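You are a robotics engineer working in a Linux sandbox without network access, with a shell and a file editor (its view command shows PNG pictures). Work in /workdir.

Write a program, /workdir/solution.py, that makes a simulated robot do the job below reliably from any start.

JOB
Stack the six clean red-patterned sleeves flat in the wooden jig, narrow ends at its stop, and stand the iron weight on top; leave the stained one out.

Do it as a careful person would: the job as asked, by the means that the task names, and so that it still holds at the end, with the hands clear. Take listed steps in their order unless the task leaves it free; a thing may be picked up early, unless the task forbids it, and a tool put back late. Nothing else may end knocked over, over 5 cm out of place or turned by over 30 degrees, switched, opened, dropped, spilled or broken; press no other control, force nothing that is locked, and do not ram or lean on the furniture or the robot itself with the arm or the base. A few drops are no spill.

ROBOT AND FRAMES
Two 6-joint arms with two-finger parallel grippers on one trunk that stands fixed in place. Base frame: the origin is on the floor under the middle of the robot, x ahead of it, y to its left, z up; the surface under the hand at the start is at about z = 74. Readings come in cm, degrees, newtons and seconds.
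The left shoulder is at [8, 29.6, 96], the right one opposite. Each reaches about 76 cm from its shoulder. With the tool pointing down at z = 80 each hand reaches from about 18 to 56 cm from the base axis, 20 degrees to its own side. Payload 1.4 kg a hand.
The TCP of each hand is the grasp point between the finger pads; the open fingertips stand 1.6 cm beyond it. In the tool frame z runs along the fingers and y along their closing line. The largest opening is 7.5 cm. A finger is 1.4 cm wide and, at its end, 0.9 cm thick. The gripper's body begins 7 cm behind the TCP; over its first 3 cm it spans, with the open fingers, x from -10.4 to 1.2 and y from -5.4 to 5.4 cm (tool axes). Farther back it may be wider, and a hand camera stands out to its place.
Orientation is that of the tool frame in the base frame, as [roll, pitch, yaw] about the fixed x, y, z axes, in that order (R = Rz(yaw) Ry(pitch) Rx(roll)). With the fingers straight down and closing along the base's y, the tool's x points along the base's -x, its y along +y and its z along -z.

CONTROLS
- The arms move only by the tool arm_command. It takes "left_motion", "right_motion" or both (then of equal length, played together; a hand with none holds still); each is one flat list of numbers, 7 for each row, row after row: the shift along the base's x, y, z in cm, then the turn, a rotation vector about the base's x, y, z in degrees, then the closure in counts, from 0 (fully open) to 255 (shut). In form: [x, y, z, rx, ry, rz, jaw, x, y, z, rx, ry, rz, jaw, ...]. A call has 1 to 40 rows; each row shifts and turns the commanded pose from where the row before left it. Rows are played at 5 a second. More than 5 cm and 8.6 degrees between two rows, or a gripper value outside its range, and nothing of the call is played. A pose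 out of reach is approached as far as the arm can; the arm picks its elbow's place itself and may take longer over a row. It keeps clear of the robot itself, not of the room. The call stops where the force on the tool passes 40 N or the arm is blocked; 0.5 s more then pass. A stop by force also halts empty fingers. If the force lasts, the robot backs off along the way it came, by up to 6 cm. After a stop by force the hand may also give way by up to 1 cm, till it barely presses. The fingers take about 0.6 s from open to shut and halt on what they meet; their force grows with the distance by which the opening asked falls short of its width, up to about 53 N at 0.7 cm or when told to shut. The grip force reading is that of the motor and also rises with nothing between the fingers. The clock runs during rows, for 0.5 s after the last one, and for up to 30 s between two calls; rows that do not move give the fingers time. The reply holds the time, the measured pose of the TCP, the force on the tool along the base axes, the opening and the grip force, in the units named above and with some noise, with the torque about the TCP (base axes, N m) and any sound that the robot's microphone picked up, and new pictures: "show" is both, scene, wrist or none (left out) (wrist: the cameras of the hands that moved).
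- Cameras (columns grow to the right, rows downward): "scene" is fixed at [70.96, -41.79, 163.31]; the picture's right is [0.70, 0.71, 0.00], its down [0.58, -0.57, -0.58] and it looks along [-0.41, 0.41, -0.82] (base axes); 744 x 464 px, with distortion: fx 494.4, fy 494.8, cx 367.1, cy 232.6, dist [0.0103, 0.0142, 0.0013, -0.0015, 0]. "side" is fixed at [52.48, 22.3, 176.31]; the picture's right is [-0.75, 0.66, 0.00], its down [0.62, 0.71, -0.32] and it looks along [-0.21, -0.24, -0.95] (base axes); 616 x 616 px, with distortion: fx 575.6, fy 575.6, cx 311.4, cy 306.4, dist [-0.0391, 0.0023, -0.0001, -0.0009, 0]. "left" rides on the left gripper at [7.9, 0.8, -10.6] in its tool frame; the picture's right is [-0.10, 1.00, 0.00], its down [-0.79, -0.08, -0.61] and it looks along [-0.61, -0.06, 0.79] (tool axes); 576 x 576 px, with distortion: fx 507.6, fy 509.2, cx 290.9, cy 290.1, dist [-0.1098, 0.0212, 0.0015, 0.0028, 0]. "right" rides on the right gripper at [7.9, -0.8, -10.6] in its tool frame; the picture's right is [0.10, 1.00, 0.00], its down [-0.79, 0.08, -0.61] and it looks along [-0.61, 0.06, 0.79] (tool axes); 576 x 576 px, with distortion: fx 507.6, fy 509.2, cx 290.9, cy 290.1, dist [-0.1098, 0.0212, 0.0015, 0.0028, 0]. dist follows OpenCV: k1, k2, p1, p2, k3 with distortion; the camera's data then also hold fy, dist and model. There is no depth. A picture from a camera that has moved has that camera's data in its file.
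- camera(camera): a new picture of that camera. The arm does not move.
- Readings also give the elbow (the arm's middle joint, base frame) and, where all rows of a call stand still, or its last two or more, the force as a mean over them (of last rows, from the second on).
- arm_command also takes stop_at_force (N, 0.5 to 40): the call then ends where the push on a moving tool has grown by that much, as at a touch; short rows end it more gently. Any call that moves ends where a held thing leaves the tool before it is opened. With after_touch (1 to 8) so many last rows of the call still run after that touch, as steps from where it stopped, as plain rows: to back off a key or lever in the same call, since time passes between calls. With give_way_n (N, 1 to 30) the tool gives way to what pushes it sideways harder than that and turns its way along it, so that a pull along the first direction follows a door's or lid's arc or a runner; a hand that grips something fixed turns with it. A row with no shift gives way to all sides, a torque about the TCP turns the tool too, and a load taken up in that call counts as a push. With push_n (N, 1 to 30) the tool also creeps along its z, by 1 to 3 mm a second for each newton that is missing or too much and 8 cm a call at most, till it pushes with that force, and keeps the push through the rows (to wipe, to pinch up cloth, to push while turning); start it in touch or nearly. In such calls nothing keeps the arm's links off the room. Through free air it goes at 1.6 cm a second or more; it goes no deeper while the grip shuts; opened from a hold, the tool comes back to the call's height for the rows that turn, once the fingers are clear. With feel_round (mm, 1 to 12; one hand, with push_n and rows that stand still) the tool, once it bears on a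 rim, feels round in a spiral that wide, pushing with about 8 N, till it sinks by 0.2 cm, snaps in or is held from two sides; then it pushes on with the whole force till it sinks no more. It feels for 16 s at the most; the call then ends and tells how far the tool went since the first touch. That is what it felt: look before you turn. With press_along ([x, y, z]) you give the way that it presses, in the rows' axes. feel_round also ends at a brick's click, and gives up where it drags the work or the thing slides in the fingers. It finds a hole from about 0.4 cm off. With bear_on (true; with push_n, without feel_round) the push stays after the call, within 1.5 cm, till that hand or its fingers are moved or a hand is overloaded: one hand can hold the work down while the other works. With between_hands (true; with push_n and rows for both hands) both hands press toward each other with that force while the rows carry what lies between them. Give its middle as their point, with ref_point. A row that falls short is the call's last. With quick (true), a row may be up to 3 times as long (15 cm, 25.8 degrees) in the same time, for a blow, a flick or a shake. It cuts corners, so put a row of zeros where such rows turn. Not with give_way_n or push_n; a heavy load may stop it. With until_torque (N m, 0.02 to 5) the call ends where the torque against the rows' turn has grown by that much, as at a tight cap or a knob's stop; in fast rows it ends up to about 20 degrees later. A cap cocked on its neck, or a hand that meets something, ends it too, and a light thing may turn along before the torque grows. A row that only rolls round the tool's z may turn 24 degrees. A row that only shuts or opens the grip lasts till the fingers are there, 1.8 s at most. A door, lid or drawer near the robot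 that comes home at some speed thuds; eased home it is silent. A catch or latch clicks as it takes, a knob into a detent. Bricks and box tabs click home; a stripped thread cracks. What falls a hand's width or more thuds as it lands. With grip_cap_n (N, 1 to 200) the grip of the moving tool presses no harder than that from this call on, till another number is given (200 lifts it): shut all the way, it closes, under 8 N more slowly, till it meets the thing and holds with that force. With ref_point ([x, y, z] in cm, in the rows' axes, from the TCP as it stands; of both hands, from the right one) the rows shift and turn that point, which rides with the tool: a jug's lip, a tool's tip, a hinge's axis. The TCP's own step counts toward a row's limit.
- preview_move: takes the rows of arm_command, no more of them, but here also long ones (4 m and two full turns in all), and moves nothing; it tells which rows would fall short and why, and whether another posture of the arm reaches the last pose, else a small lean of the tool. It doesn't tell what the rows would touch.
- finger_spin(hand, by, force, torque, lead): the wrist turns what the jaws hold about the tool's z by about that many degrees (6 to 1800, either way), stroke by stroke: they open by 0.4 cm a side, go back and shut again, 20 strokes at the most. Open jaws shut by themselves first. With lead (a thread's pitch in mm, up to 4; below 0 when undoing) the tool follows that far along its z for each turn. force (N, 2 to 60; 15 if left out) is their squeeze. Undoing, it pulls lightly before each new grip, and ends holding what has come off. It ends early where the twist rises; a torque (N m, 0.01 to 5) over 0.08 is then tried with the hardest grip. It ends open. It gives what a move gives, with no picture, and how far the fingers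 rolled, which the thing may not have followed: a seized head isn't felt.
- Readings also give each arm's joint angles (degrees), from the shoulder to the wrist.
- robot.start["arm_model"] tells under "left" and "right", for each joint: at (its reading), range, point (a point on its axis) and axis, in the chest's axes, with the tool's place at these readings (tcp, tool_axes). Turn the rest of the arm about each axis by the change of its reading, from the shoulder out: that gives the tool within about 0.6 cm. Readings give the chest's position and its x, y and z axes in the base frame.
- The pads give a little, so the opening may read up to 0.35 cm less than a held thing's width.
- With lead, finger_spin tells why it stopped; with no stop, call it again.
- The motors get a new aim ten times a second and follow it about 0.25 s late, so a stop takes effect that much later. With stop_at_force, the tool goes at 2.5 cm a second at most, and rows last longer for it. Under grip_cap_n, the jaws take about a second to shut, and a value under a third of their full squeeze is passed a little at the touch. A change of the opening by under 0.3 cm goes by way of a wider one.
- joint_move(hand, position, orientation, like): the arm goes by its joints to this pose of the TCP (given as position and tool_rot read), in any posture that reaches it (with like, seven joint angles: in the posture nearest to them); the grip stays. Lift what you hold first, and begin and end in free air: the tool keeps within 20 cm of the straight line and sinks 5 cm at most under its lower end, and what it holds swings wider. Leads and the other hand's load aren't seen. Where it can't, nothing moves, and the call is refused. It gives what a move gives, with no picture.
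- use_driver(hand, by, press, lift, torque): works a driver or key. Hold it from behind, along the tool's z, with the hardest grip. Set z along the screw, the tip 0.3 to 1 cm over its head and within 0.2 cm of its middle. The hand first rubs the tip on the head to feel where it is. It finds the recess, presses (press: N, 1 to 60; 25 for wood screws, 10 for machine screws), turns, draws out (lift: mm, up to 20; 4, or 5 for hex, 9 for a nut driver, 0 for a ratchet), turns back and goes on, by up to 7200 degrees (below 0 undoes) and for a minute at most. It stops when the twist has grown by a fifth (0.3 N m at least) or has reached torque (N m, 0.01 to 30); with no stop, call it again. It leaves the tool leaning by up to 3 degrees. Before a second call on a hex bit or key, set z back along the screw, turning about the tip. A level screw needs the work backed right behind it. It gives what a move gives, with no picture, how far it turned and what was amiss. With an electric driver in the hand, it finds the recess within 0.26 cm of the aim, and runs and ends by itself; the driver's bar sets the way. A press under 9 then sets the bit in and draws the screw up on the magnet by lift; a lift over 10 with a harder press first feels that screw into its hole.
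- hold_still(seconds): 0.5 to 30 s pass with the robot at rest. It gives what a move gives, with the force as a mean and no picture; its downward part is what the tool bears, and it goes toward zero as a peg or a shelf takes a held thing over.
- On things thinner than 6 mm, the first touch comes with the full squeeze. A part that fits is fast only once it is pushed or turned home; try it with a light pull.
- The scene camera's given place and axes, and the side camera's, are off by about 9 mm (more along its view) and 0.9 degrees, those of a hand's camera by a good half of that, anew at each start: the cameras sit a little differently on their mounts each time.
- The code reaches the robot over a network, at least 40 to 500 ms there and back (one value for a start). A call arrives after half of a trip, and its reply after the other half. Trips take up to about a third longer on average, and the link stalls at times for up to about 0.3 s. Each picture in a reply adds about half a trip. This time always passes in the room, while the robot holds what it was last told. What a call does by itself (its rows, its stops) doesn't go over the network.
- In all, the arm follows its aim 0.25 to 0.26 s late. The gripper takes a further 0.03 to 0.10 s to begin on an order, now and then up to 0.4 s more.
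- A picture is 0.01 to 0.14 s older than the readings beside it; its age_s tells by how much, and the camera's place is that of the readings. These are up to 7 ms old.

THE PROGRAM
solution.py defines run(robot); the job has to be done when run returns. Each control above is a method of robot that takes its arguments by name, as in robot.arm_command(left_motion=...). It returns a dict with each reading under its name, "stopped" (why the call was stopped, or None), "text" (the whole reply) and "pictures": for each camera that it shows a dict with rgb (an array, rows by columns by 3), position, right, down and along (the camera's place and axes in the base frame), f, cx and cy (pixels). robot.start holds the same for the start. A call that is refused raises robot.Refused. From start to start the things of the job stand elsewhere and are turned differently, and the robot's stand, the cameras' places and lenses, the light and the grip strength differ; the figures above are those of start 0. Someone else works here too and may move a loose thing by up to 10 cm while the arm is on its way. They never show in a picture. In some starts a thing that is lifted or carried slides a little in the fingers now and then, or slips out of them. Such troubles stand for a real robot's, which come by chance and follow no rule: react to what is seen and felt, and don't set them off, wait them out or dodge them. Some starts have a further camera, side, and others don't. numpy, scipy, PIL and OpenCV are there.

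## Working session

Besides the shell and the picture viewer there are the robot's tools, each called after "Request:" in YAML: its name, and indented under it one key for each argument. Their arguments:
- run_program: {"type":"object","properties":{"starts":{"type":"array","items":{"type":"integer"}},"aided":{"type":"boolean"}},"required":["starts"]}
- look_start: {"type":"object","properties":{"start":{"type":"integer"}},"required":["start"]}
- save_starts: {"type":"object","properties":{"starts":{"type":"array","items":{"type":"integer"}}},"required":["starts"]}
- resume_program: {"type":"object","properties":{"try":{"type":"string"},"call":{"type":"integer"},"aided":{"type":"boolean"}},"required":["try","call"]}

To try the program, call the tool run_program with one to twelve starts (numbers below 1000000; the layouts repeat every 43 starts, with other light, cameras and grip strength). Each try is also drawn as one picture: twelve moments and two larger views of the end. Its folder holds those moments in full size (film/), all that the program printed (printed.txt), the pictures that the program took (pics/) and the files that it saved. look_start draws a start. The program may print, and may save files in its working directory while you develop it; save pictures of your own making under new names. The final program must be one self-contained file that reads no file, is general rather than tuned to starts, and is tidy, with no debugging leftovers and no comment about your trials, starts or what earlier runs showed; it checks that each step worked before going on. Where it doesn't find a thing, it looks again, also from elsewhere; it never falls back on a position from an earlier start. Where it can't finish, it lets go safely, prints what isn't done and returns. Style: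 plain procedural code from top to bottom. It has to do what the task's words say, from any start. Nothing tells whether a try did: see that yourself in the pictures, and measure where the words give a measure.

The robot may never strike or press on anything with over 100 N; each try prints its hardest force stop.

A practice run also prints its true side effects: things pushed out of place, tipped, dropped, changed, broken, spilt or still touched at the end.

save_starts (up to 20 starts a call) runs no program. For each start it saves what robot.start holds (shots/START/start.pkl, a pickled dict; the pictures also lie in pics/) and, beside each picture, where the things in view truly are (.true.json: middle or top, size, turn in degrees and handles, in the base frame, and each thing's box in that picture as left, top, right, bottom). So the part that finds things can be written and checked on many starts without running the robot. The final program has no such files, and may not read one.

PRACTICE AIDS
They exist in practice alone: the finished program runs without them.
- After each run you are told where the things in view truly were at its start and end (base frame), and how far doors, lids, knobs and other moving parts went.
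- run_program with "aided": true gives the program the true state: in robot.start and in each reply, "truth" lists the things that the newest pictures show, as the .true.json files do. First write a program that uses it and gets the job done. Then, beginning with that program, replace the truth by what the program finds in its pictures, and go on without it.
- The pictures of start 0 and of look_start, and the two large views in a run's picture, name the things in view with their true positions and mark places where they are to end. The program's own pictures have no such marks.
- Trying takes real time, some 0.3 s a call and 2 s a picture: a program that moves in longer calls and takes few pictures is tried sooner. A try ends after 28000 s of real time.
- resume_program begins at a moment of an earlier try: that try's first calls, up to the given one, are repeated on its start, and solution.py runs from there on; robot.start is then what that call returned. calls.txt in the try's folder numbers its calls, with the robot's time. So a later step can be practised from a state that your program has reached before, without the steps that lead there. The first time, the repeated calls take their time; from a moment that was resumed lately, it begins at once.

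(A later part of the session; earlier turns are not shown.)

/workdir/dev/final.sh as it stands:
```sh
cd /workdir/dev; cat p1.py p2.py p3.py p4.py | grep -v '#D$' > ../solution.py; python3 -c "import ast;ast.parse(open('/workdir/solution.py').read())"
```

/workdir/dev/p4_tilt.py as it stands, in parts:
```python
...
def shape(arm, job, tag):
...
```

View /workdir/dev/a.png

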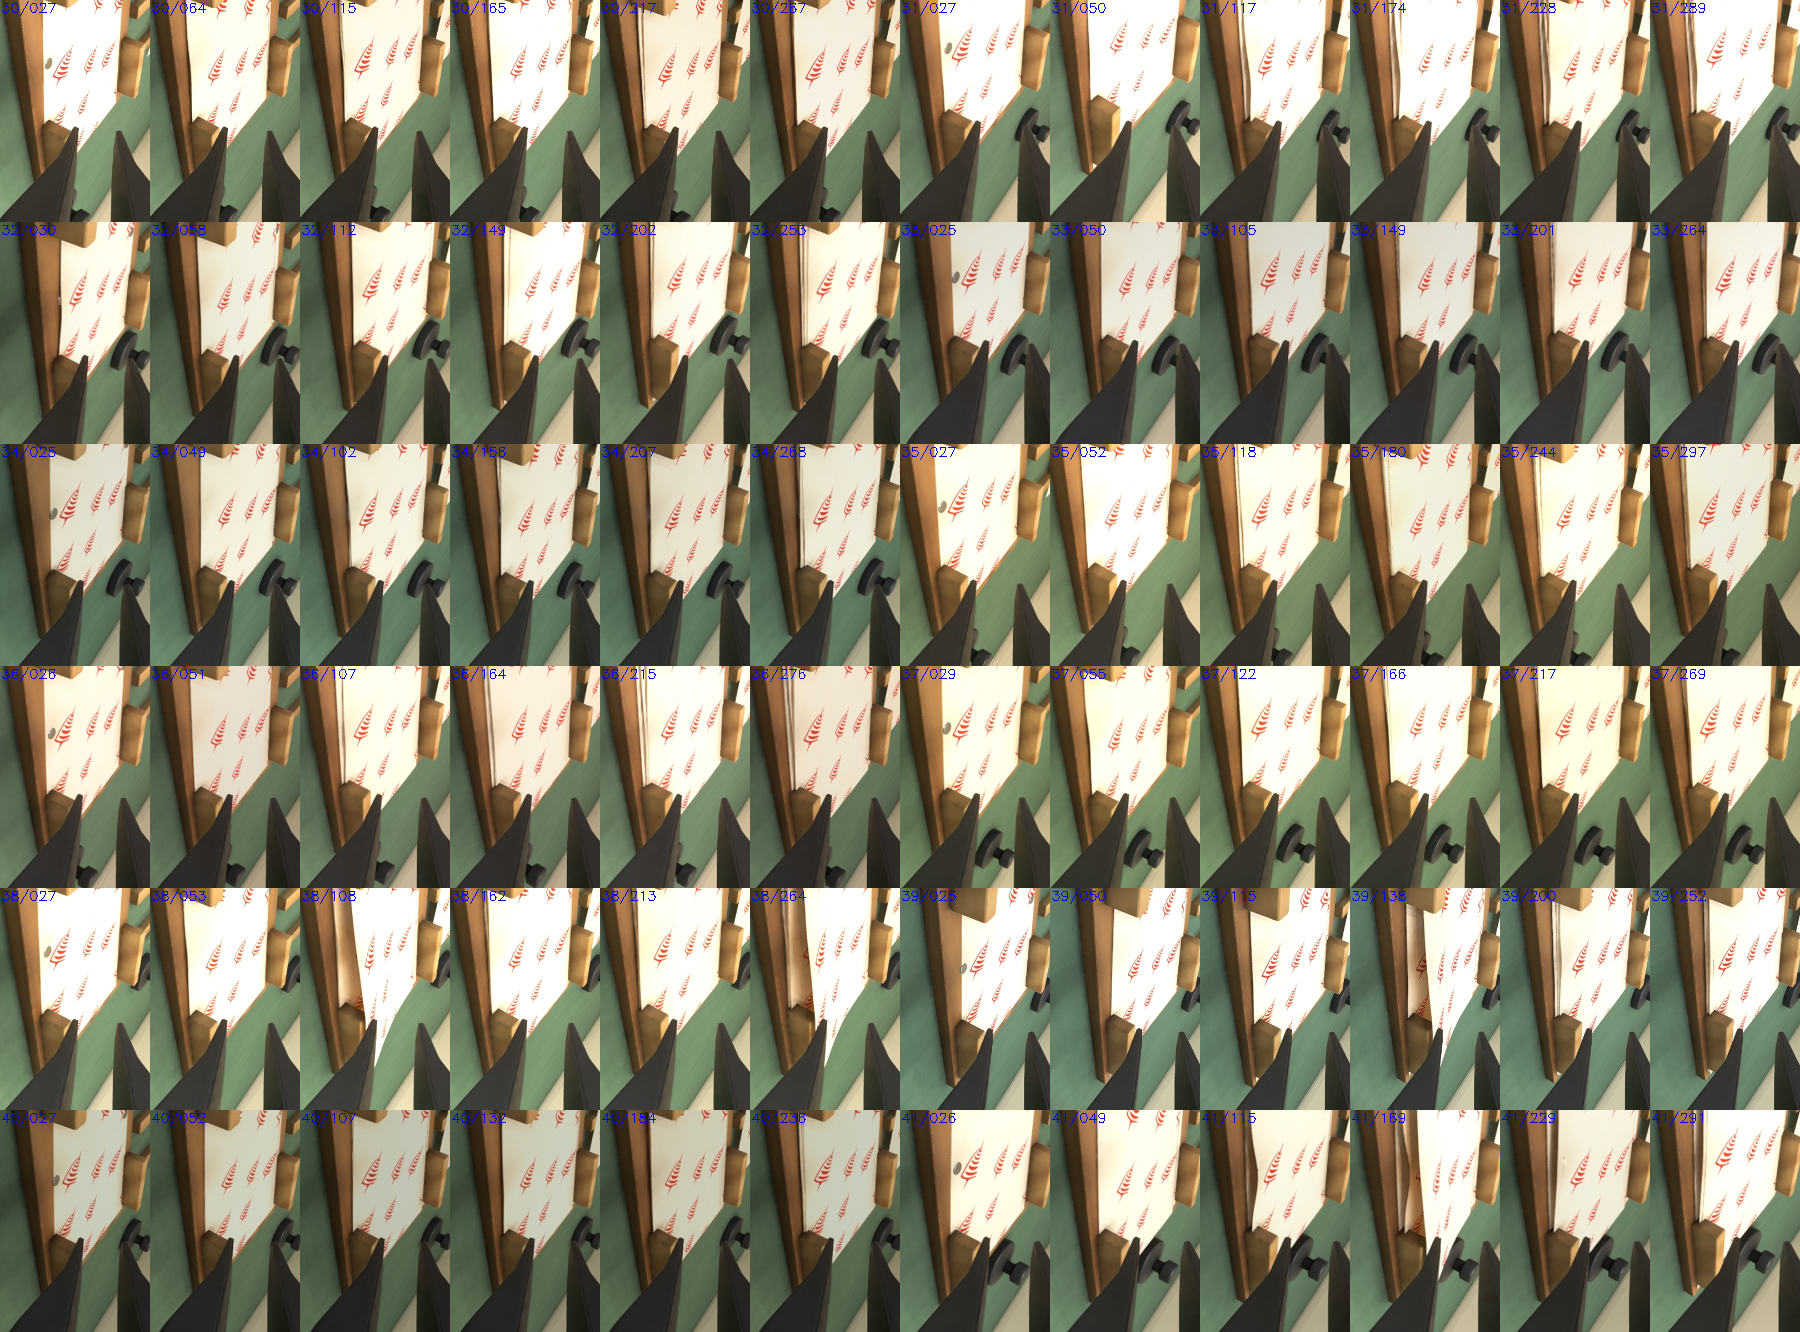

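Request:
run_program:
  starts: [42,1001,2002,3003,4004,5005,6006,7007,8008,9009,10010,11011]

```text
start 42: the program ran to its end; ended at 460 s after 264 calls; force stops 0; side effects: none; picture: runs/107_start42/film.png
truly, at the start (base frame, cm): red-patterned sleeve middle [38.4, 34.2, 75.0]; red-patterned sleeve middle [38.7, 26.9, 75.0]; red-patterned sleeve middle [39.0, 20.1, 75.0]; red-patterned sleeve middle [38.4, 12.9, 75.0]; red-patterned sleeve middle [39.0, -1.1, 75.0]; red-patterned sleeve middle [38.4, -8.2, 75.0]; round iron weight middle [60.2, -9.2, 76.3], turned -97.0 degrees; red locking key middle [28.5, -42.0, 75.0], turned -83.0 degrees; red locking key middle [36.5, -42.0, 75.0], turned -98.0 degrees; steel printing frame middle [31.0, -59.5, 74.9], turned -90.0 degrees; stained red-patterned sleeve middle [38.7, 6.1, 75.0]; spit picture block middle [47.8, -46.5, 75.2], turned -2.0 degrees; letter a block middle [47.8, -40.0, 75.2], turned -87.0 degrees; letter r block middle [47.8, -53.0, 75.2], turned -96.0 degrees; letter o block middle [55.5, -45.6, 75.2], turned -85.0 degrees; letter m block middle [55.5, -40.0, 75.2], turned -94.0 degrees
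truly, at the end (base frame, cm): red-patterned sleeve middle [38.5, -25.0, 75.5]; red-patterned sleeve middle [38.5, -24.8, 75.5]; red-patterned sleeve middle [38.4, -25.0, 75.4]; red-patterned sleeve middle [38.5, -24.5, 75.3]; red-patterned sleeve middle [38.5, -25.0, 75.3]; red-patterned sleeve middle [38.5, -24.4, 75.2]; round iron weight middle [37.3, -24.4, 77.8], turned -103.0 degrees; red locking key middle [28.5, -42.0, 75.0], turned -83.0 degrees; red locking key middle [36.5, -42.0, 75.0], turned -98.0 degrees; steel printing frame middle [31.0, -59.5, 74.9], turned -90.0 degrees; spit picture block middle [47.8, -46.5, 75.2], turned -2.0 degrees; letter a block middle [47.8, -40.0, 75.2], turned -87.0 degrees; letter r block middle [47.8, -53.0, 75.2], turned -96.0 degrees; stained red-patterned sleeve middle [38.1, 5.6, 75.0]; letter o block middle [55.5, -45.6, 75.2], turned -85.0 degrees; letter m block middle [55.5, -40.0, 75.2], turned -94.0 degrees

start 1001: the program ran to its end; ended at 487 s after 258 calls; force stops 0; side effects: none; picture: runs/107_start1001/film.png
truly, at the start (base frame, cm): red-patterned sleeve middle [33.4, 34.2, 75.0]; red-patterned sleeve middle [33.7, 26.9, 75.0]; red-patterned sleeve middle [34.0, 20.1, 75.0]; red-patterned sleeve middle [33.4, 12.9, 75.0]; red-patterned sleeve middle [34.0, -1.1, 75.0]; red-patterned sleeve middle [33.4, -8.2, 75.0]; round iron weight middle [59.0, -15.3, 76.3], turned -180.0 degrees; stained red-patterned sleeve middle [33.7, 6.1, 75.0]; red locking key middle [23.5, -42.0, 75.0], turned -83.0 degrees; red locking key middle [31.5, -42.0, 75.0], turned -98.0 degrees; steel printing frame middle [26.0, -59.5, 74.9], turned -90.0 degrees; spit picture block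 middle [42.8, -46.5, 75.2], turned -2.0 degrees; letter a block middle [42.8, -40.0, 75.2], turned -87.0 degrees; letter r block middle [42.8, -53.0, 75.2], turned -96.0 degrees; letter o block middle [50.5, -45.6, 75.2], turned -85.0 degrees; letter a block middle [50.5, -51.1, 75.2], turned 88.0 degrees
truly, at the end (base frame, cm): red-patterned sleeve middle [33.5, -24.3, 75.6]; red-patterned sleeve middle [33.6, -24.6, 75.5]; red-patterned sleeve middle [33.6, -24.4, 75.4]; red-patterned sleeve middle [33.5, -24.6, 75.3]; red-patterned sleeve middle [33.5, -24.6, 75.3]; red-patterned sleeve middle [33.5, -24.5, 75.2]; round iron weight middle [32.6, -24.3, 77.8], turned -159.0 degrees; red locking key middle [23.5, -42.0, 75.0], turned -83.0 degrees; red locking key middle [31.5, -42.0, 75.0], turned -98.0 degrees; steel printing frame middle [26.0, -59.5, 74.9], turned -90.0 degrees; spit picture block middle [42.8, -46.5, 75.2], turned -2.0 degrees; letter a block middle [42.8, -40.0, 75.2], turned -87.0 degrees; letter r block middle [42.8, -53.0, 75.2], turned -96.0 degrees; letter o block middle [50.5, -45.6, 75.2], turned -85.0 degrees; letter a block middle [50.5, -51.1, 75.2], turned 88.0 degrees; letter m block middle [50.5, -40.0, 75.2], turned -94.0 degrees

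start 2002: the program ran to its end; ended at 491 s after 256 calls; force stops 0; side effects: none; picture: runs/107_start2002/film.png
truly, at the start (base frame, cm): red-patterned sleeve middle [38.4, 34.2, 75.0]; red-patterned sleeve middle [38.7, 26.9, 75.0]; red-patterned sleeve middle [39.0, 20.1, 75.0]; red-patterned sleeve middle [38.4, 12.9, 75.0]; red-patterned sleeve middle [39.0, -1.1, 75.0]; red-patterned sleeve middle [38.4, -8.2, 75.0]; round iron weight middle [64.7, -20.2, 76.3], turned 83.0 degrees; red locking key middle [28.5, -42.0, 75.0], turned -83.0 degrees; red locking key middle [36.5, -42.0, 75.0], turned -98.0 degrees; stained red-patterned sleeve middle [38.7, 6.1, 75.0]; steel printing frame middle [31.0, -59.5, 74.9], turned -90.0 degrees; spit picture block middle [47.8, -46.5, 75.2], turned -2.0 degrees; letter a block middle [47.8, -40.0, 75.2], turned -87.0 degrees; letter r block middle [47.8, -53.0, 75.2], turned -96.0 degrees; letter o block middle [55.5, -45.6, 75.2], turned -85.0 degrees; letter a block middle [55.5, -51.1, 75.2], turned 88.0 degrees
truly, at the end (base frame, cm): red-patterned sleeve middle [38.5, -24.8, 75.5]; red-patterned sleeve middle [38.7, -24.7, 75.5]; red-patterned sleeve middle [38.5, -24.9, 75.4]; red-patterned sleeve middle [38.8, -25.0, 75.4]; red-patterned sleeve middle [38.4, -24.8, 75.3]; red-patterned sleeve middle [38.4, -24.1, 75.2]; round iron weight middle [38.6, -24.0, 77.8], turned 84.0 degrees; red locking key middle [28.5, -42.0, 75.0], turned -83.0 degrees; red locking key middle [36.5, -42.0, 75.0], turned -98.0 degrees; steel printing frame middle [31.0, -59.5, 74.9], turned -90.0 degrees; spit picture block middle [47.8, -46.5, 75.2], turned -2.0 degrees; letter a block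 middle [47.8, -40.0, 75.2], turned -87.0 degrees; letter r block middle [47.8, -53.0, 75.2], turned -96.0 degrees; stained red-patterned sleeve middle [37.9, 6.9, 75.0]; letter o block middle [55.5, -45.6, 75.2], turned -85.0 degrees; letter a block middle [55.5, -51.1, 75.2], turned 88.0 degrees

start 3003: the program ran to its end; ended at 549 s after 316 calls; force stops 0; side effects: none; picture: runs/107_start3003/film.png
truly, at the start (base frame, cm): red-patterned sleeve middle [43.4, 39.2, 75.0]; red-patterned sleeve middle [43.7, 31.9, 75.0]; red-patterned sleeve middle [44.0, 25.1, 75.0]; red-patterned sleeve middle [43.4, 17.9, 75.0]; red-patterned sleeve middle [44.0, 4.0, 75.0]; red-patterned sleeve middle [43.4, -3.1, 75.0]; round iron weight middle [64.7, -24.3, 76.3], turned 4.0 degrees; red locking key middle [33.5, -37.0, 75.0], turned -83.0 degrees; steel printing frame middle [36.0, -54.5, 74.9], turned -90.0 degrees; red locking key middle [41.5, -37.0, 75.0], turned -98.0 degrees; stained red-patterned sleeve middle [43.7, 11.2, 75.0]; spit picture block middle [52.8, -41.5, 75.2], turned -2.0 degrees; letter r block middle [52.8, -48.0, 75.2], turned -96.0 degrees; letter a block middle [52.8, -35.0, 75.2], turned -87.0 degrees; yellow spacing bar middle [38.5, -72.0, 74.6], turned 2.0 degrees; letter a block middle [60.5, -46.1, 75.2], turned 88.0 degrees
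truly, at the end (base frame, cm): red-patterned sleeve middle [43.5, -20.0, 75.5]; red-patterned sleeve middle [43.5, -20.0, 75.5]; red-patterned sleeve middle [43.5, -19.7, 75.4]; red-patterned sleeve middle [43.5, -19.9, 75.3]; red-patterned sleeve middle [43.5, -19.7, 75.3]; red-patterned sleeve middle [43.7, -19.3, 75.2]; round iron weight middle [42.9, -19.1, 77.8], turned 15.0 degrees; red locking key middle [33.5, -37.0, 75.0], turned -83.0 degrees; steel printing frame middle [36.0, -54.5, 74.9], turned -90.0 degrees; red locking key middle [41.5, -37.0, 75.0], turned -98.0 degrees; spit picture block middle [52.8, -41.5, 75.2], turned -2.0 degrees; letter r block middle [52.8, -48.0, 75.2], turned -96.0 degrees; letter a block middle [52.8, -35.0, 75.2], turned -87.0 degrees; stained red-patterned sleeve middle [43.3, 11.0, 75.0]; yellow spacing bar middle [38.5, -72.0, 74.6], turned 2.0 degrees; letter a block middle [60.5, -46.1, 75.2], turned 88.0 degrees

start 4004: the program ran to its end; ended at 498 s after 268 calls; force stops 0; side effects: none; picture: runs/107_start4004/film.png
truly, at the start (base frame, cm): red-patterned sleeve middle [43.4, 34.2, 75.0]; red-patterned sleeve middle [43.7, 26.9, 75.0]; red-patterned sleeve middle [44.0, 20.1, 75.0]; red-patterned sleeve middle [43.4, 12.9, 75.0]; red-patterned sleeve middle [44.0, -1.1, 75.0]; red-patterned sleeve middle [43.4, -8.2, 75.0]; round iron weight middle [73.0, -17.4, 76.3], turned -16.0 degrees; red locking key middle [33.5, -42.0, 75.0], turned -83.0 degrees; red locking key middle [41.5, -42.0, 75.0], turned -98.0 degrees; steel printing frame middle [36.0, -59.5, 74.9], turned -90.0 degrees; stained red-patterned sleeve middle [43.7, 6.1, 75.0]; spit picture block middle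 [52.8, -46.5, 75.2], turned -2.0 degrees; letter a block middle [52.8, -40.0, 75.2], turned -87.0 degrees; letter r block middle [52.8, -53.0, 75.2], turned -96.0 degrees; letter o block middle [60.5, -45.6, 75.2], turned -85.0 degrees; letter m block middle [60.5, -40.0, 75.2], turned -94.0 degrees
truly, at the end (base frame, cm): red-patterned sleeve middle [43.5, -24.5, 75.5]; red-patterned sleeve middle [43.5, -24.5, 75.5]; red-patterned sleeve middle [43.5, -24.2, 75.4]; red-patterned sleeve middle [43.4, -24.6, 75.3]; red-patterned sleeve middle [43.4, -24.8, 75.3]; red-patterned sleeve middle [43.8, -24.8, 75.2]; round iron weight middle [43.0, -24.5, 77.8], turned -19.0 degrees; red locking key middle [33.5, -42.0, 75.0], turned -83.0 degrees; red locking key middle [41.5, -42.0, 75.0], turned -98.0 degrees; steel printing frame middle [36.0, -59.5, 74.9], turned -90.0 degrees; spit picture block middle [52.8, -46.5, 75.2], turned -2.0 degrees; letter a block middle [52.8, -40.0, 75.2], turned -87.0 degrees; letter r block middle [52.8, -53.0, 75.2], turned -96.0 degrees; stained red-patterned sleeve middle [42.8, 5.6, 75.0]; letter o block middle [60.5, -45.6, 75.2], turned -85.0 degrees; letter m block middle [60.5, -40.0, 75.2], turned -94.0 degrees

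start 5005: the program ran to its end; ended at 438 s after 259 calls; force stops 0; side effects: none; picture: runs/107_start5005/film.png
truly, at the start (base frame, cm): red-patterned sleeve middle [43.4, 34.2, 75.0]; red-patterned sleeve middle [43.7, 26.9, 75.0]; red-patterned sleeve middle [44.0, 20.1, 75.0]; red-patterned sleeve middle [43.4, 12.9, 75.0]; red-patterned sleeve middle [44.0, -1.1, 75.0]; red-patterned sleeve middle [43.4, -8.2, 75.0]; round iron weight middle [63.5, -16.0, 76.3], turned -162.0 degrees; red locking key middle [33.5, -42.0, 75.0], turned -83.0 degrees; red locking key middle [41.5, -42.0, 75.0], turned -98.0 degrees; steel printing frame middle [36.0, -59.5, 74.9], turned -90.0 degrees; spit picture block middle [52.8, -46.5, 75.2], turned -2.0 degrees; stained red-patterned sleeve middle [43.7, 6.1, 75.0]; letter a block middle [52.8, -40.0, 75.2], turned -87.0 degrees; letter r block middle [52.8, -53.0, 75.2], turned -96.0 degrees; letter o block middle [60.5, -45.6, 75.2], turned -85.0 degrees; letter m block middle [60.5, -40.0, 75.2], turned -94.0 degrees
truly, at the end (base frame, cm): red-patterned sleeve middle [43.6, -24.6, 75.5]; red-patterned sleeve middle [43.5, -24.8, 75.5]; red-patterned sleeve middle [43.5, -24.4, 75.4]; red-patterned sleeve middle [43.5, -24.9, 75.3]; red-patterned sleeve middle [43.5, -24.8, 75.3]; red-patterned sleeve middle [43.5, -24.3, 75.2]; round iron weight middle [42.7, -24.4, 77.8], turned -167.0 degrees; red locking key middle [33.5, -42.0, 75.0], turned -83.0 degrees; red locking key middle [41.5, -42.0, 75.0], turned -98.0 degrees; steel printing frame middle [36.0, -59.5, 74.9], turned -90.0 degrees; spit picture block middle [52.8, -46.5, 75.2], turned -2.0 degrees; letter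 a block middle [52.8, -40.0, 75.2], turned -87.0 degrees; letter r block middle [52.8, -53.0, 75.2], turned -96.0 degrees; stained red-patterned sleeve middle [43.0, 5.8, 75.0]; letter o block middle [60.5, -45.6, 75.2], turned -85.0 degrees; letter m block middle [60.5, -40.0, 75.2], turned -94.0 degrees

start 6006: the program ran to its end; ended at 464 s after 261 calls; force stops 0; side effects: none; picture: runs/107_start6006/film.png
truly, at the start (base frame, cm): red-patterned sleeve middle [33.4, 34.2, 75.0]; red-patterned sleeve middle [33.7, 26.9, 75.0]; red-patterned sleeve middle [34.0, 20.1, 75.0]; red-patterned sleeve middle [33.4, 12.9, 75.0]; red-patterned sleeve middle [34.0, -1.1, 75.0]; red-patterned sleeve middle [33.4, -8.2, 75.0]; round iron weight middle [54.8, -29.7, 76.3], turned 49.0 degrees; stained red-patterned sleeve middle [33.7, 6.1, 75.0]; red locking key middle [23.5, -42.0, 75.0], turned -83.0 degrees; red locking key middle [31.5, -42.0, 75.0], turned -98.0 degrees; steel printing frame middle [26.0, -59.5, 74.9], turned -90.0 degrees; spit picture block middle [42.8, -46.5, 75.2], turned -2.0 degrees; letter r block middle [42.8, -53.0, 75.2], turned -96.0 degrees; letter a block middle [42.8, -40.0, 75.2], turned -87.0 degrees; letter o block middle [50.5, -45.6, 75.2], turned -85.0 degrees; letter a block middle [50.5, -51.1, 75.2], turned 88.0 degrees
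truly, at the end (base frame, cm): red-patterned sleeve middle [33.8, -24.7, 75.5]; red-patterned sleeve middle [33.5, -24.3, 75.5]; red-patterned sleeve middle [33.5, -24.3, 75.4]; red-patterned sleeve middle [33.5, -24.5, 75.3]; red-patterned sleeve middle [33.5, -24.7, 75.3]; red-patterned sleeve middle [33.5, -24.4, 75.2]; round iron weight middle [32.4, -24.7, 77.8], turned 60.0 degrees; red locking key middle [23.5, -42.0, 75.0], turned -83.0 degrees; red locking key middle [31.5, -42.0, 75.0], turned -98.0 degrees; steel printing frame middle [26.0, -59.5, 74.9], turned -90.0 degrees; spit picture block middle [42.8, -46.5, 75.2], turned -2.0 degrees; letter a block middle [42.8, -40.0, 75.2], turned -87.0 degrees; letter r block middle [42.8, -53.0, 75.2], turned -96.0 degrees; letter o block middle [50.5, -45.6, 75.2], turned -85.0 degrees; letter a block middle [50.5, -51.1, 75.2], turned 88.0 degrees; letter m block middle [50.5, -40.0, 75.2], turned -94.0 degrees

start 7007: the program ran to its end; ended at 565 s after 337 calls; force stops 0; side effects: none; picture: runs/107_start7007/film.png
truly, at the start (base frame, cm): red-patterned sleeve middle [43.4, 39.2, 75.0]; red-patterned sleeve middle [43.7, 31.9, 75.0]; red-patterned sleeve middle [44.0, 25.1, 75.0]; red-patterned sleeve middle [43.4, 17.9, 75.0]; red-patterned sleeve middle [44.0, 3.9, 75.0]; red-patterned sleeve middle [43.4, -3.2, 75.0]; round iron weight middle [62.8, -17.5, 76.3], turned 59.0 degrees; stained red-patterned sleeve middle [43.7, 11.1, 75.0]; red locking key middle [33.5, -37.0, 75.0], turned -83.0 degrees; steel printing frame middle [36.0, -54.5, 74.9], turned -90.0 degrees; red locking key middle [41.5, -37.0, 75.0], turned -98.0 degrees; spit picture block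 middle [52.8, -41.5, 75.2], turned -2.0 degrees; letter r block middle [52.8, -48.0, 75.2], turned -96.0 degrees; letter a block middle [52.8, -35.0, 75.2], turned -87.0 degrees; yellow spacing bar middle [38.5, -72.0, 74.6], turned 2.0 degrees; letter a block middle [60.5, -46.1, 75.2], turned 88.0 degrees
truly, at the end (base frame, cm): red-patterned sleeve middle [43.4, -19.9, 75.5]; red-patterned sleeve middle [43.5, -19.5, 75.5]; red-patterned sleeve middle [43.4, -19.9, 75.4]; red-patterned sleeve middle [43.4, -19.3, 75.3]; red-patterned sleeve middle [43.4, -19.6, 75.3]; red-patterned sleeve middle [43.4, -19.5, 75.2]; round iron weight middle [43.2, -19.2, 77.8], turned 62.0 degrees; red locking key middle [33.5, -37.0, 75.0], turned -83.0 degrees; steel printing frame middle [36.0, -54.5, 74.9], turned -90.0 degrees; red locking key middle [41.5, -37.0, 75.0], turned -98.0 degrees; letter r block middle [52.8, -48.0, 75.2], turned -96.0 degrees; spit picture block middle [52.8, -41.5, 75.2], turned -2.0 degrees; stained red-patterned sleeve middle [43.3, 10.8, 75.0]; letter a block middle [52.8, -35.0, 75.2], turned -87.0 degrees; yellow spacing bar middle [38.5, -72.0, 74.6], turned 2.0 degrees; letter a block middle [60.5, -46.1, 75.2], turned 88.0 degrees

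start 8008: the program ran to its end; ended at 479 s after 289 calls; force stops 0; side effects: none; picture: runs/107_start8008/film.png
truly, at the start (base frame, cm): red-patterned sleeve middle [43.4, 34.2, 75.0]; red-patterned sleeve middle [43.7, 26.9, 75.0]; red-patterned sleeve middle [44.0, 20.1, 75.0]; red-patterned sleeve middle [43.4, 12.9, 75.0]; red-patterned sleeve middle [44.0, -1.1, 75.0]; red-patterned sleeve middle [43.4, -8.2, 75.0]; round iron weight middle [63.2, -21.0, 76.3], turned -68.0 degrees; red locking key middle [33.5, -42.0, 75.0], turned -83.0 degrees; red locking key middle [41.5, -42.0, 75.0], turned -98.0 degrees; steel printing frame middle [36.0, -59.5, 74.9], turned -90.0 degrees; stained red-patterned sleeve middle [43.7, 6.1, 75.0]; spit picture block middle [52.8, -46.5, 75.2], turned -2.0 degrees; letter a block middle [52.8, -40.0, 75.2], turned -87.0 degrees; letter r block middle [52.8, -53.0, 75.2], turned -96.0 degrees; letter o block middle [60.5, -45.6, 75.2], turned -85.0 degrees; letter a block middle [60.5, -51.1, 75.2], turned 88.0 degrees
truly, at the end (base frame, cm): red-patterned sleeve middle [43.5, -24.5, 75.5]; red-patterned sleeve middle [43.5, -24.7, 75.5]; red-patterned sleeve middle [43.5, -24.6, 75.4]; red-patterned sleeve middle [43.4, -24.8, 75.3]; red-patterned sleeve middle [43.4, -24.7, 75.3]; red-patterned sleeve middle [43.5, -24.4, 75.2]; round iron weight middle [43.9, -24.2, 77.8], turned -69.0 degrees; red locking key middle [33.5, -42.0, 75.0], turned -83.0 degrees; red locking key middle [41.5, -42.0, 75.0], turned -98.0 degrees; steel printing frame middle [36.0, -59.5, 74.9], turned -90.0 degrees; spit picture block middle [52.8, -46.5, 75.2], turned -2.0 degrees; letter a block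 middle [52.8, -40.0, 75.2], turned -87.0 degrees; letter r block middle [52.8, -53.0, 75.2], turned -96.0 degrees; stained red-patterned sleeve middle [42.8, 6.0, 75.0]; letter o block middle [60.5, -45.6, 75.2], turned -85.0 degrees; letter m block middle [60.5, -40.0, 75.2], turned -94.0 degrees

start 9009: the program ran to its end; ended at 519 s after 284 calls; force stops 0; side effects: none; picture: runs/107_start9009/film.png
truly, at the start (base frame, cm): red-patterned sleeve middle [38.4, 49.2, 75.0]; red-patterned sleeve middle [38.7, 41.9, 75.0]; red-patterned sleeve middle [39.0, 35.1, 75.0]; red-patterned sleeve middle [38.4, 27.9, 75.0]; red-patterned sleeve middle [39.0, 14.0, 75.0]; red-patterned sleeve middle [38.4, 6.9, 75.0]; round iron weight middle [58.0, 3.5, 76.3], turned -26.0 degrees; steel printing frame middle [31.0, -44.5, 74.9], turned -90.0 degrees; red locking key middle [28.5, -27.0, 75.0], turned -83.0 degrees; red locking key middle [36.5, -27.0, 75.0], turned -98.0 degrees; stained red-patterned sleeve middle [38.7, 21.2, 75.0]; letter r block middle [47.8, -38.0, 75.2], turned -96.0 degrees; spit picture block middle [47.8, -31.5, 75.2], turned -2.0 degrees; letter a block middle [47.8, -25.0, 75.2], turned -87.0 degrees; letter a block middle [55.5, -36.1, 75.2], turned 88.0 degrees; letter s block middle [55.5, -41.7, 75.2], turned -93.0 degrees
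truly, at the end (base frame, cm): red-patterned sleeve middle [38.9, -9.7, 75.5]; red-patterned sleeve middle [38.5, -9.8, 75.5]; red-patterned sleeve middle [38.5, -10.0, 75.4]; red-patterned sleeve middle [38.6, -9.9, 75.3]; red-patterned sleeve middle [38.5, -9.9, 75.3]; red-patterned sleeve middle [38.5, -9.2, 75.2]; round iron weight middle [38.0, -9.8, 77.8], turned -50.0 degrees; steel printing frame middle [31.0, -44.5, 74.9], turned -90.0 degrees; red locking key middle [28.5, -27.0, 75.0], turned -83.0 degrees; yellow spacing bar middle [33.5, -62.0, 74.6], turned 2.0 degrees; red locking key middle [36.5, -27.0, 75.0], turned -98.0 degrees; letter r block middle [47.8, -38.0, 75.2], turned -96.0 degrees; spit picture block middle [47.8, -31.5, 75.2], turned -2.0 degrees; stained red-patterned sleeve middle [38.3, 20.9, 75.0]; spit picture block middle [55.5, -47.3, 75.2], turned 3.0 degrees; letter s block middle [55.5, -41.7, 75.2], turned -93.0 degrees

start 10010: the program ran to its end; ended at 488 s after 252 calls; force stops 1, the hardest at 40 N; side effects: none; picture: runs/107_start10010/film.png
truly, at the start (base frame, cm): red-patterned sleeve middle [38.4, 34.2, 75.0]; red-patterned sleeve middle [38.7, 26.9, 75.0]; red-patterned sleeve middle [39.0, 20.1, 75.0]; red-patterned sleeve middle [38.4, 12.9, 75.0]; red-patterned sleeve middle [39.0, -1.1, 75.0]; red-patterned sleeve middle [38.4, -8.2, 75.0]; round iron weight middle [62.9, -14.9, 76.3], turned 82.0 degrees; red locking key middle [28.5, -42.0, 75.0], turned -83.0 degrees; red locking key middle [36.5, -42.0, 75.0], turned -98.0 degrees; stained red-patterned sleeve middle [38.7, 6.1, 75.0]; steel printing frame middle [31.0, -59.5, 74.9], turned -90.0 degrees;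 spit picture block middle [47.8, -46.5, 75.2], turned -2.0 degrees; letter a block middle [47.8, -40.0, 75.2], turned -87.0 degrees; letter r block middle [47.8, -53.0, 75.2], turned -96.0 degrees; letter o block middle [55.5, -45.6, 75.2], turned -85.0 degrees; letter a block middle [55.5, -51.1, 75.2], turned 88.0 degrees
truly, at the end (base frame, cm): red-patterned sleeve middle [38.7, -24.4, 75.5]; red-patterned sleeve middle [38.5, -24.4, 75.5]; red-patterned sleeve middle [38.6, -24.4, 75.4]; red-patterned sleeve middle [38.5, -24.7, 75.3]; red-patterned sleeve middle [38.4, -24.5, 75.3]; red-patterned sleeve middle [38.4, -24.5, 75.2]; round iron weight middle [38.0, -24.3, 77.8], turned 77.0 degrees; red locking key middle [28.5, -42.0, 75.0], turned -83.0 degrees; red locking key middle [36.5, -42.0, 75.0], turned -98.0 degrees; steel printing frame middle [31.0, -59.5, 74.9], turned -90.0 degrees; spit picture block middle [47.8, -46.5, 75.2], turned -2.0 degrees; letter a block middle [47.8, -40.0, 75.2], turned -87.0 degrees; letter r block middle [47.8, -53.0, 75.2], turned -96.0 degrees; stained red-patterned sleeve middle [38.3, 5.8, 75.0]; letter o block middle [55.5, -45.6, 75.2], turned -85.0 degrees; letter a block middle [55.5, -51.1, 75.2], turned 88.0 degrees

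start 11011: the program ran to its end; ended at 263 s after 133 calls; force stops 1, the hardest at 44 N; side effects: none; picture: runs/107_start11011/film.png
truly, at the start (base frame, cm): red-patterned sleeve middle [33.4, 44.2, 75.0]; red-patterned sleeve middle [33.7, 36.9, 75.0]; red-patterned sleeve middle [34.0, 30.1, 75.0]; red-patterned sleeve middle [33.4, 22.9, 75.0]; red-patterned sleeve middle [34.0, 8.9, 75.0]; red-patterned sleeve middle [33.4, 1.8, 75.0]; round iron weight middle [51.8, 5.4, 76.3], turned -63.0 degrees; red locking key middle [31.5, -32.0, 75.0], turned -98.0 degrees; red locking key middle [23.5, -32.0, 75.0], turned -83.0 degrees; stained red-patterned sleeve middle [33.7, 16.1, 75.0]; spit picture block middle [42.8, -36.5, 75.2], turned -2.0 degrees; letter r block middle [42.8, -43.0, 75.2], turned -96.0 degrees; steel printing frame middle [26.0, -49.5, 74.9], turned -90.0 degrees; letter a block middle [42.8, -30.0, 75.2], turned -87.0 degrees; letter o block middle [50.5, -35.6, 75.2], turned -85.0 degrees; letter a block middle [50.5, -41.1, 75.2], turned 88.0 degrees
truly, at the end (base frame, cm): red-patterned sleeve middle [33.4, 44.2, 75.0]; red-patterned sleeve middle [33.7, 36.8, 75.0]; red-patterned sleeve middle [33.1, 17.2, 75.4]; red-patterned sleeve middle [33.5, -14.7, 75.4]; red-patterned sleeve middle [33.4, -14.9, 75.3]; red-patterned sleeve middle [33.4, -14.5, 75.2]; round iron weight middle [51.8, 5.4, 76.3], turned -63.0 degrees; steel printing frame middle [26.0, -49.5, 74.9], turned -90.0 degrees; red locking key middle [23.5, -32.0, 75.0], turned -83.0 degrees; red locking key middle [31.5, -32.0, 75.0], turned -98.0 degrees; letter r block middle [42.8, -43.0, 75.2], turned -96.0 degrees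; spit picture block middle [42.8, -36.5, 75.2], turned -2.0 degrees; letter a block middle [42.8, -30.0, 75.2], turned -87.0 degrees; yellow spacing bar middle [28.5, -67.0, 74.6], turned 2.0 degrees; letter s block middle [50.5, -46.7, 75.2], turned -93.0 degrees; letter a block middle [50.5, -41.1, 75.2], turned 88.0 degrees
Not done: stacking the clean sleeves and standing the weight on them, because the right arm is blocked.
```

```bash
cd /workdir; cmp solution.py final_106.py && echo same; tail -32 runs/107_start11011/calls.txt; ls runs/107_start11011/film; ls runs/107_start11011/pics/*.png | tail -8
```

```text
same
102 197.9 s arm_command
103 200.3 s arm_command
104 202.9 s arm_command
105 204.1 s arm_command
106 205.2 s arm_command
107 206.4 s arm_command
108 207.9 s arm_command
109 209.4 s arm_command
110 211.1 s arm_command
111 212.8 s arm_command
112 214.0 s arm_command
113 216.0 s arm_command
114 219.3 s arm_command
115 223.1 s arm_command
116 225.9 s arm_command
117 227.5 s arm_command
118 228.9 s arm_command
119 230.2 s arm_command
120 231.6 s arm_command
121 233.1 s arm_command
122 235.5 s arm_command
123 237.2 s arm_command
124 239.2 s arm_command
125 241.9 s arm_command
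126 244.7 s arm_command
127 247.5 s arm_command
128 248.6 s arm_command
129 249.8 s arm_command
130 250.9 s arm_command
131 255.3 s arm_command
132 257.8 s arm_command
133 262.6 s arm_command
00_0s.png
01_16s.png
02_35s.png
03_54s.png
04_72s.png
05_90s.png
06_111s.png
07_132s.png
08_160s.png
09_191s.png
10_226s.png
11_263s.png
runs/107_start11011/pics/093_right.png
runs/107_start11011/pics/113_right.png
runs/107_start11011/pics/114_right.png
runs/107_start11011/pics/115_right.png
runs/107_start11011/pics/118_left.png
runs/107_start11011/pics/129_left.png
runs/107_start11011/pics/141_left.png
runs/107_start11011/pics/143_right.png
```

View /workdir/runs/107_start11011/film.png

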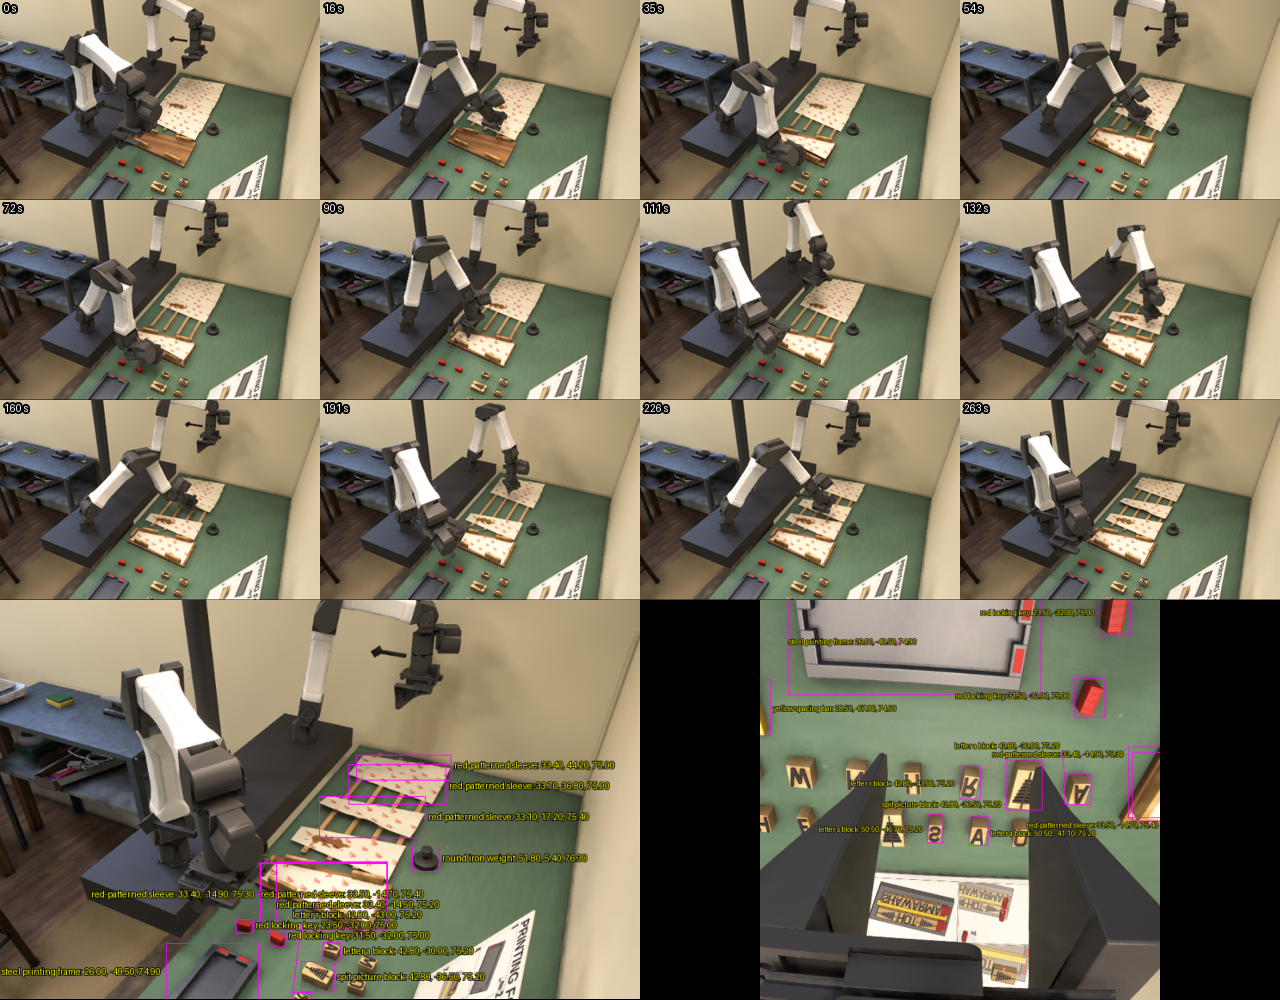

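```bash
cd /workdir && cat > solution.py <<'E'
import numpy as np
def show(r, tag):
    print(tag, 't', r['t'], 'pos', r['right_position'], 'rot', r['right_tool_rot'], 'F', r['right_force'], 'T', r['right_torque'], 'gap', r['right_finger_gap'], 'grip', r['right_grip_force'], '|', r.get('stopped'))
def run(robot):
    show(robot.start, 'start'); print(robot.start['text'][-500:])
    robot.camera(camera='right'); robot.camera(camera='scene')
    show(robot.hold_still(seconds=1), 'still')
    for k in range(4):
        show(robot.arm_command(right_motion=[0, 0, 1, 0, 0, 0, 255] * 3, stop_at_force=30, show='wrist'), 'up%d' % k)
E
```

```text
(no output)
```

Request:
resume_program:
  try: "107_start11011"
  call: 124

```text
start 11011: the program ran to its end; ended at 245 s after 7 calls; force stops 0; side effects: red sleeve is still touched; picture: runs/108_start11011/film.png
truly, at the start (base frame, cm): red-patterned sleeve middle [33.4, 44.2, 75.0]; red-patterned sleeve middle [33.7, 36.9, 75.0]; red-patterned sleeve middle [34.0, 30.1, 75.0]; red-patterned sleeve middle [33.4, 22.9, 75.0]; red-patterned sleeve middle [34.0, 8.9, 75.0]; red-patterned sleeve middle [33.4, 1.8, 75.0]; round iron weight middle [51.8, 5.4, 76.3], turned -63.0 degrees; red locking key middle [31.5, -32.0, 75.0], turned -98.0 degrees; red locking key middle [23.5, -32.0, 75.0], turned -83.0 degrees; stained red-patterned sleeve middle [33.7, 16.1, 75.0]; spit picture block middle [42.8, -36.5, 75.2], turned -2.0 degrees; letter r block middle [42.8, -43.0, 75.2], turned -96.0 degrees; steel printing frame middle [26.0, -49.5, 74.9], turned -90.0 degrees; letter a block middle [42.8, -30.0, 75.2], turned -87.0 degrees; letter o block middle [50.5, -35.6, 75.2], turned -85.0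 degrees; letter a block middle [50.5, -41.1, 75.2], turned 88.0 degrees
truly, at the end (base frame, cm): red-patterned sleeve middle [33.4, 44.1, 75.0]; red-patterned sleeve middle [33.7, 36.6, 75.0]; red-patterned sleeve middle [32.5, 11.7, 91.3]; red-patterned sleeve middle [33.6, -14.7, 75.4]; red-patterned sleeve middle [33.5, -14.5, 75.3]; red-patterned sleeve middle [33.4, -14.2, 75.2]; round iron weight middle [51.8, 5.4, 76.3], turned -63.0 degrees; stained red-patterned sleeve middle [32.9, 0.6, 75.0]
start t 234.3 pos [33.8, 9.18, 85.53] rot [127.7, 11.2, 164.1] F [3.2, 4.3, -2.0] T [0.0, -0.06, -0.08] gap 0.17 grip 49.7 | None
83.4, 92.7, -18.5]
left_elbow: [13.88, 32.73, 121.52]
right_position: [33.8, 9.18, 85.53]
right_tool_rot: [127.7, 11.2, 164.1]
right_force: [3.2, 4.3, -2.0]
right_torque: [0.0, -0.06, -0.08]
right_finger_gap: 0.17
right_grip_force: 49.7
right_joint angles: [44.3, 27.2, 0.0, 123.6, -22.0, 73.2, 62.8]
right_elbow: [16.06, -20.35, 119.81]
right joints allow a turn about the tool's z of: [50.0, -180.0]
chest position: [0.0, -0.01, 96.0]
chest axes: [[1.0, 0.0, 0.0], [0.0, 1.0, 0.0], [0.0, 0.0, 1.0]]
still t 236.8 pos [33.54, 8.92, 85.24] rot [128.6, 10.7, 164.5] F [3.1, 3.5, -3.6] T [0.0, -0.05, -0.07] gap 0.17 grip 50.1 | None
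up0 t 238.7 pos [32.95, 8.34, 87.09] rot [130.0, 9.8, 164.9] F [-1.7, 0.2, -3.9] T [0.04, -0.08, -0.07] gap 0.17 grip 49.8 | None
up1 t 240.8 pos [32.93, 8.3, 90.09] rot [130.0, 9.9, 164.9] F [-0.7, 0.3, -4.9] T [0.02, -0.06, -0.08] gap 0.17 grip 50.2 | None
up2 t 242.9 pos [33.08, 8.42, 93.03] rot [129.9, 9.9, 164.9] F [-1.2, -0.2, -3.4] T [0.07, -0.09, -0.09] gap 0.17 grip 49.9 | None
up3 t 244.9 pos [33.21, 8.49, 96.03] rot [129.9, 9.9, 164.9] F [-1.3, 0.1, -4.4] T [-0.01, -0.1, -0.07] gap 0.17 grip 50.3 | None
```

```bash
cd /workdir && cp final_106.py solution.py && python3 - <<'E'
L=[l.split() for l in open('/workdir/runs/107_start11011/calls.txt')]
t=[float(l[1]) for l in L]
d=[round(b-a,1) for a,b in zip([0]+t,t)]
for i in range(0,len(d),20): print(i+1,d[i:i+20])
E
grep -B3 -A9 "   touch" runs/105_start175/log.txt | grep -A14 "slid" | cut -c1-110 | head -12; grep -A4 -B3 "   shut" runs/105_start175/log.txt | cut -c1-110 | sed -n 28,38p
python3 - <<'E'
import cv2,numpy as np
R='/workdir/runs/107_start11011/'
a=cv2.imread(R+'pics/143_right.png'); b=cv2.imread(R+'film/10_226s.png'); c=cv2.imread(R+'film/11_263s.png'); print(b.shape)
h,w=b.shape[:2]; cr=lambda im:cv2.resize(im[int(h*.3):int(h*.8),int(w*.42):int(w*.74)],(576,576),interpolation=cv2.INTER_CUBIC)
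cv2.imwrite('/workdir/dev/a.png',np.hstack([a,cr(b),cr(c)]))
E
```

```text
1 [1.5, 0.2, 3.8, 2.5, 2.3, 2.6, 2.7, 1.7, 1.5, 1.3, 1.4, 1.5, 2.4, 1.7, 2.0, 1.3, 1.4, 2.9, 1.4, 1.5]
21 [2.4, 2.7, 2.5, 3.0, 2.7, 1.8, 1.5, 1.4, 1.3, 1.6, 2.3, 1.7, 2.0, 1.5, 1.6, 2.7, 1.4, 1.5, 2.4, 2.6]
41 [2.5, 3.6, 1.4, 1.3, 1.2, 1.3, 1.4, 1.3, 1.1, 4.4, 2.3, 3.2, 4.1, 3.0, 2.4, 1.3, 1.4, 1.3, 2.0, 1.5]
61 [1.2, 1.9, 2.4, 1.1, 1.6, 1.3, 1.8, 1.7, 1.4, 2.3, 4.0, 4.2, 2.7, 1.8, 1.3, 1.3, 1.4, 1.5, 2.4, 1.9]
81 [2.0, 1.5, 1.6, 1.6, 1.6, 2.7, 1.4, 1.5, 2.4, 2.6, 2.6, 2.0, 2.3, 2.3, 1.2, 1.1, 1.2, 1.3, 1.4, 1.5]
101 [1.6, 1.1, 2.4, 2.6, 1.2, 1.1, 1.2, 1.5, 1.5, 1.7, 1.7, 1.2, 2.0, 3.3, 3.8, 2.8, 1.6, 1.4, 1.3, 1.4]
121 [1.5, 2.4, 1.7, 2.0, 2.7, 2.8, 2.8, 1.1, 1.2, 1.1, 4.4, 2.5, 4.8]
   slid [-0.01 -1.23  0.07]
  mv r t 19.1 err [0.37 0.13 0.23] [ 0.35 -0.49  0.06] F [ 0.1 -2.  -1.3] gap 3.45 
   slid [ 0.39 -0.25  0.53]
  mv r t 20.3 err [-0.22 -0.2  -0.11] [-0.22  0.26 -0.33] F [-3.3 -3.4  2.7] gap 3.45 
   slid [-0.24  0.19  0.1 ]
  mv r t 21.7 err [0.01 0.05 0.15] [ 0.04 -0.18  0.03] F [-4.4 -3.6  2.7] gap 3.45 
   slid [0.02 1.55 0.32]
  mv r t 23.9 err [-0.33 -0.48 -0.45] [-1.41  1.12 -0.29] F [-1.2 -0.7  4.2] gap 3.45 
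--
   sleeve 1 [ 0.24 23.69 -0.06] [ 0.    0.05  0.   -0.26  0.01 -0.07] 136 [1.01 0.99] blot 0.0
  mv r t 47.1 err [-0.14 -0.07  0.05] [-0.08  0.03 -0.02] F [-3.8 -4.1  2.6] gap 3.39 
  mv r t 48.8 err [0.15 0.05 0.94] [ 1.    0.02 -0.04] F [-2.  -2.8  9.7] gap 3.39 
  mv r t 194.3 err [ 0.06 -0.11  0.03] [ 0.12 -0.03 -0.03] F [-4.6 -6.1  2.1] gap 3.4 
   slid [0.06 1.4  0.19]
  mv r t 196.5 err [-0.13 -0.4  -0.5 ] [-1.36  0.71  0.42] F [-0.2  0.5  2.6] gap 3.4 
   shut 15.57 [15.58 -2.28  1.87] 0.15
  mv r t 199.9 err [0.11 0.14 0.39] [ 0.84 -0.66  0.33] F [ 3.3  5.  -2.7] gap 0.15 
  mv r t 201.3 err [0.22 0.06 0.38] [ 0.21 -0.37 -0.47] F [ 4.9  3.3 -2.3] gap 0.15 
  mv r t 202.8 err [0.5  0.05 0.14] [ 0.02 -0.43 -0.79] F [ 5.3  2.2 -2.3] gap 0.15 
  mv r t 204.3 err [ 0.13 -0.06 -0.28] [-0.22  0.01 -0.61] F [-6.1  2.7 -0.5] gap 0.15 
--
  mv r t 273.4 err [-0.05  0.06  0.04] [ 0.01  0.01 -0.15] F [-3.5 -5.   2.3] gap 3.39 
   slid [-0.05  1.56  0.21]
(400, 640, 3)
```

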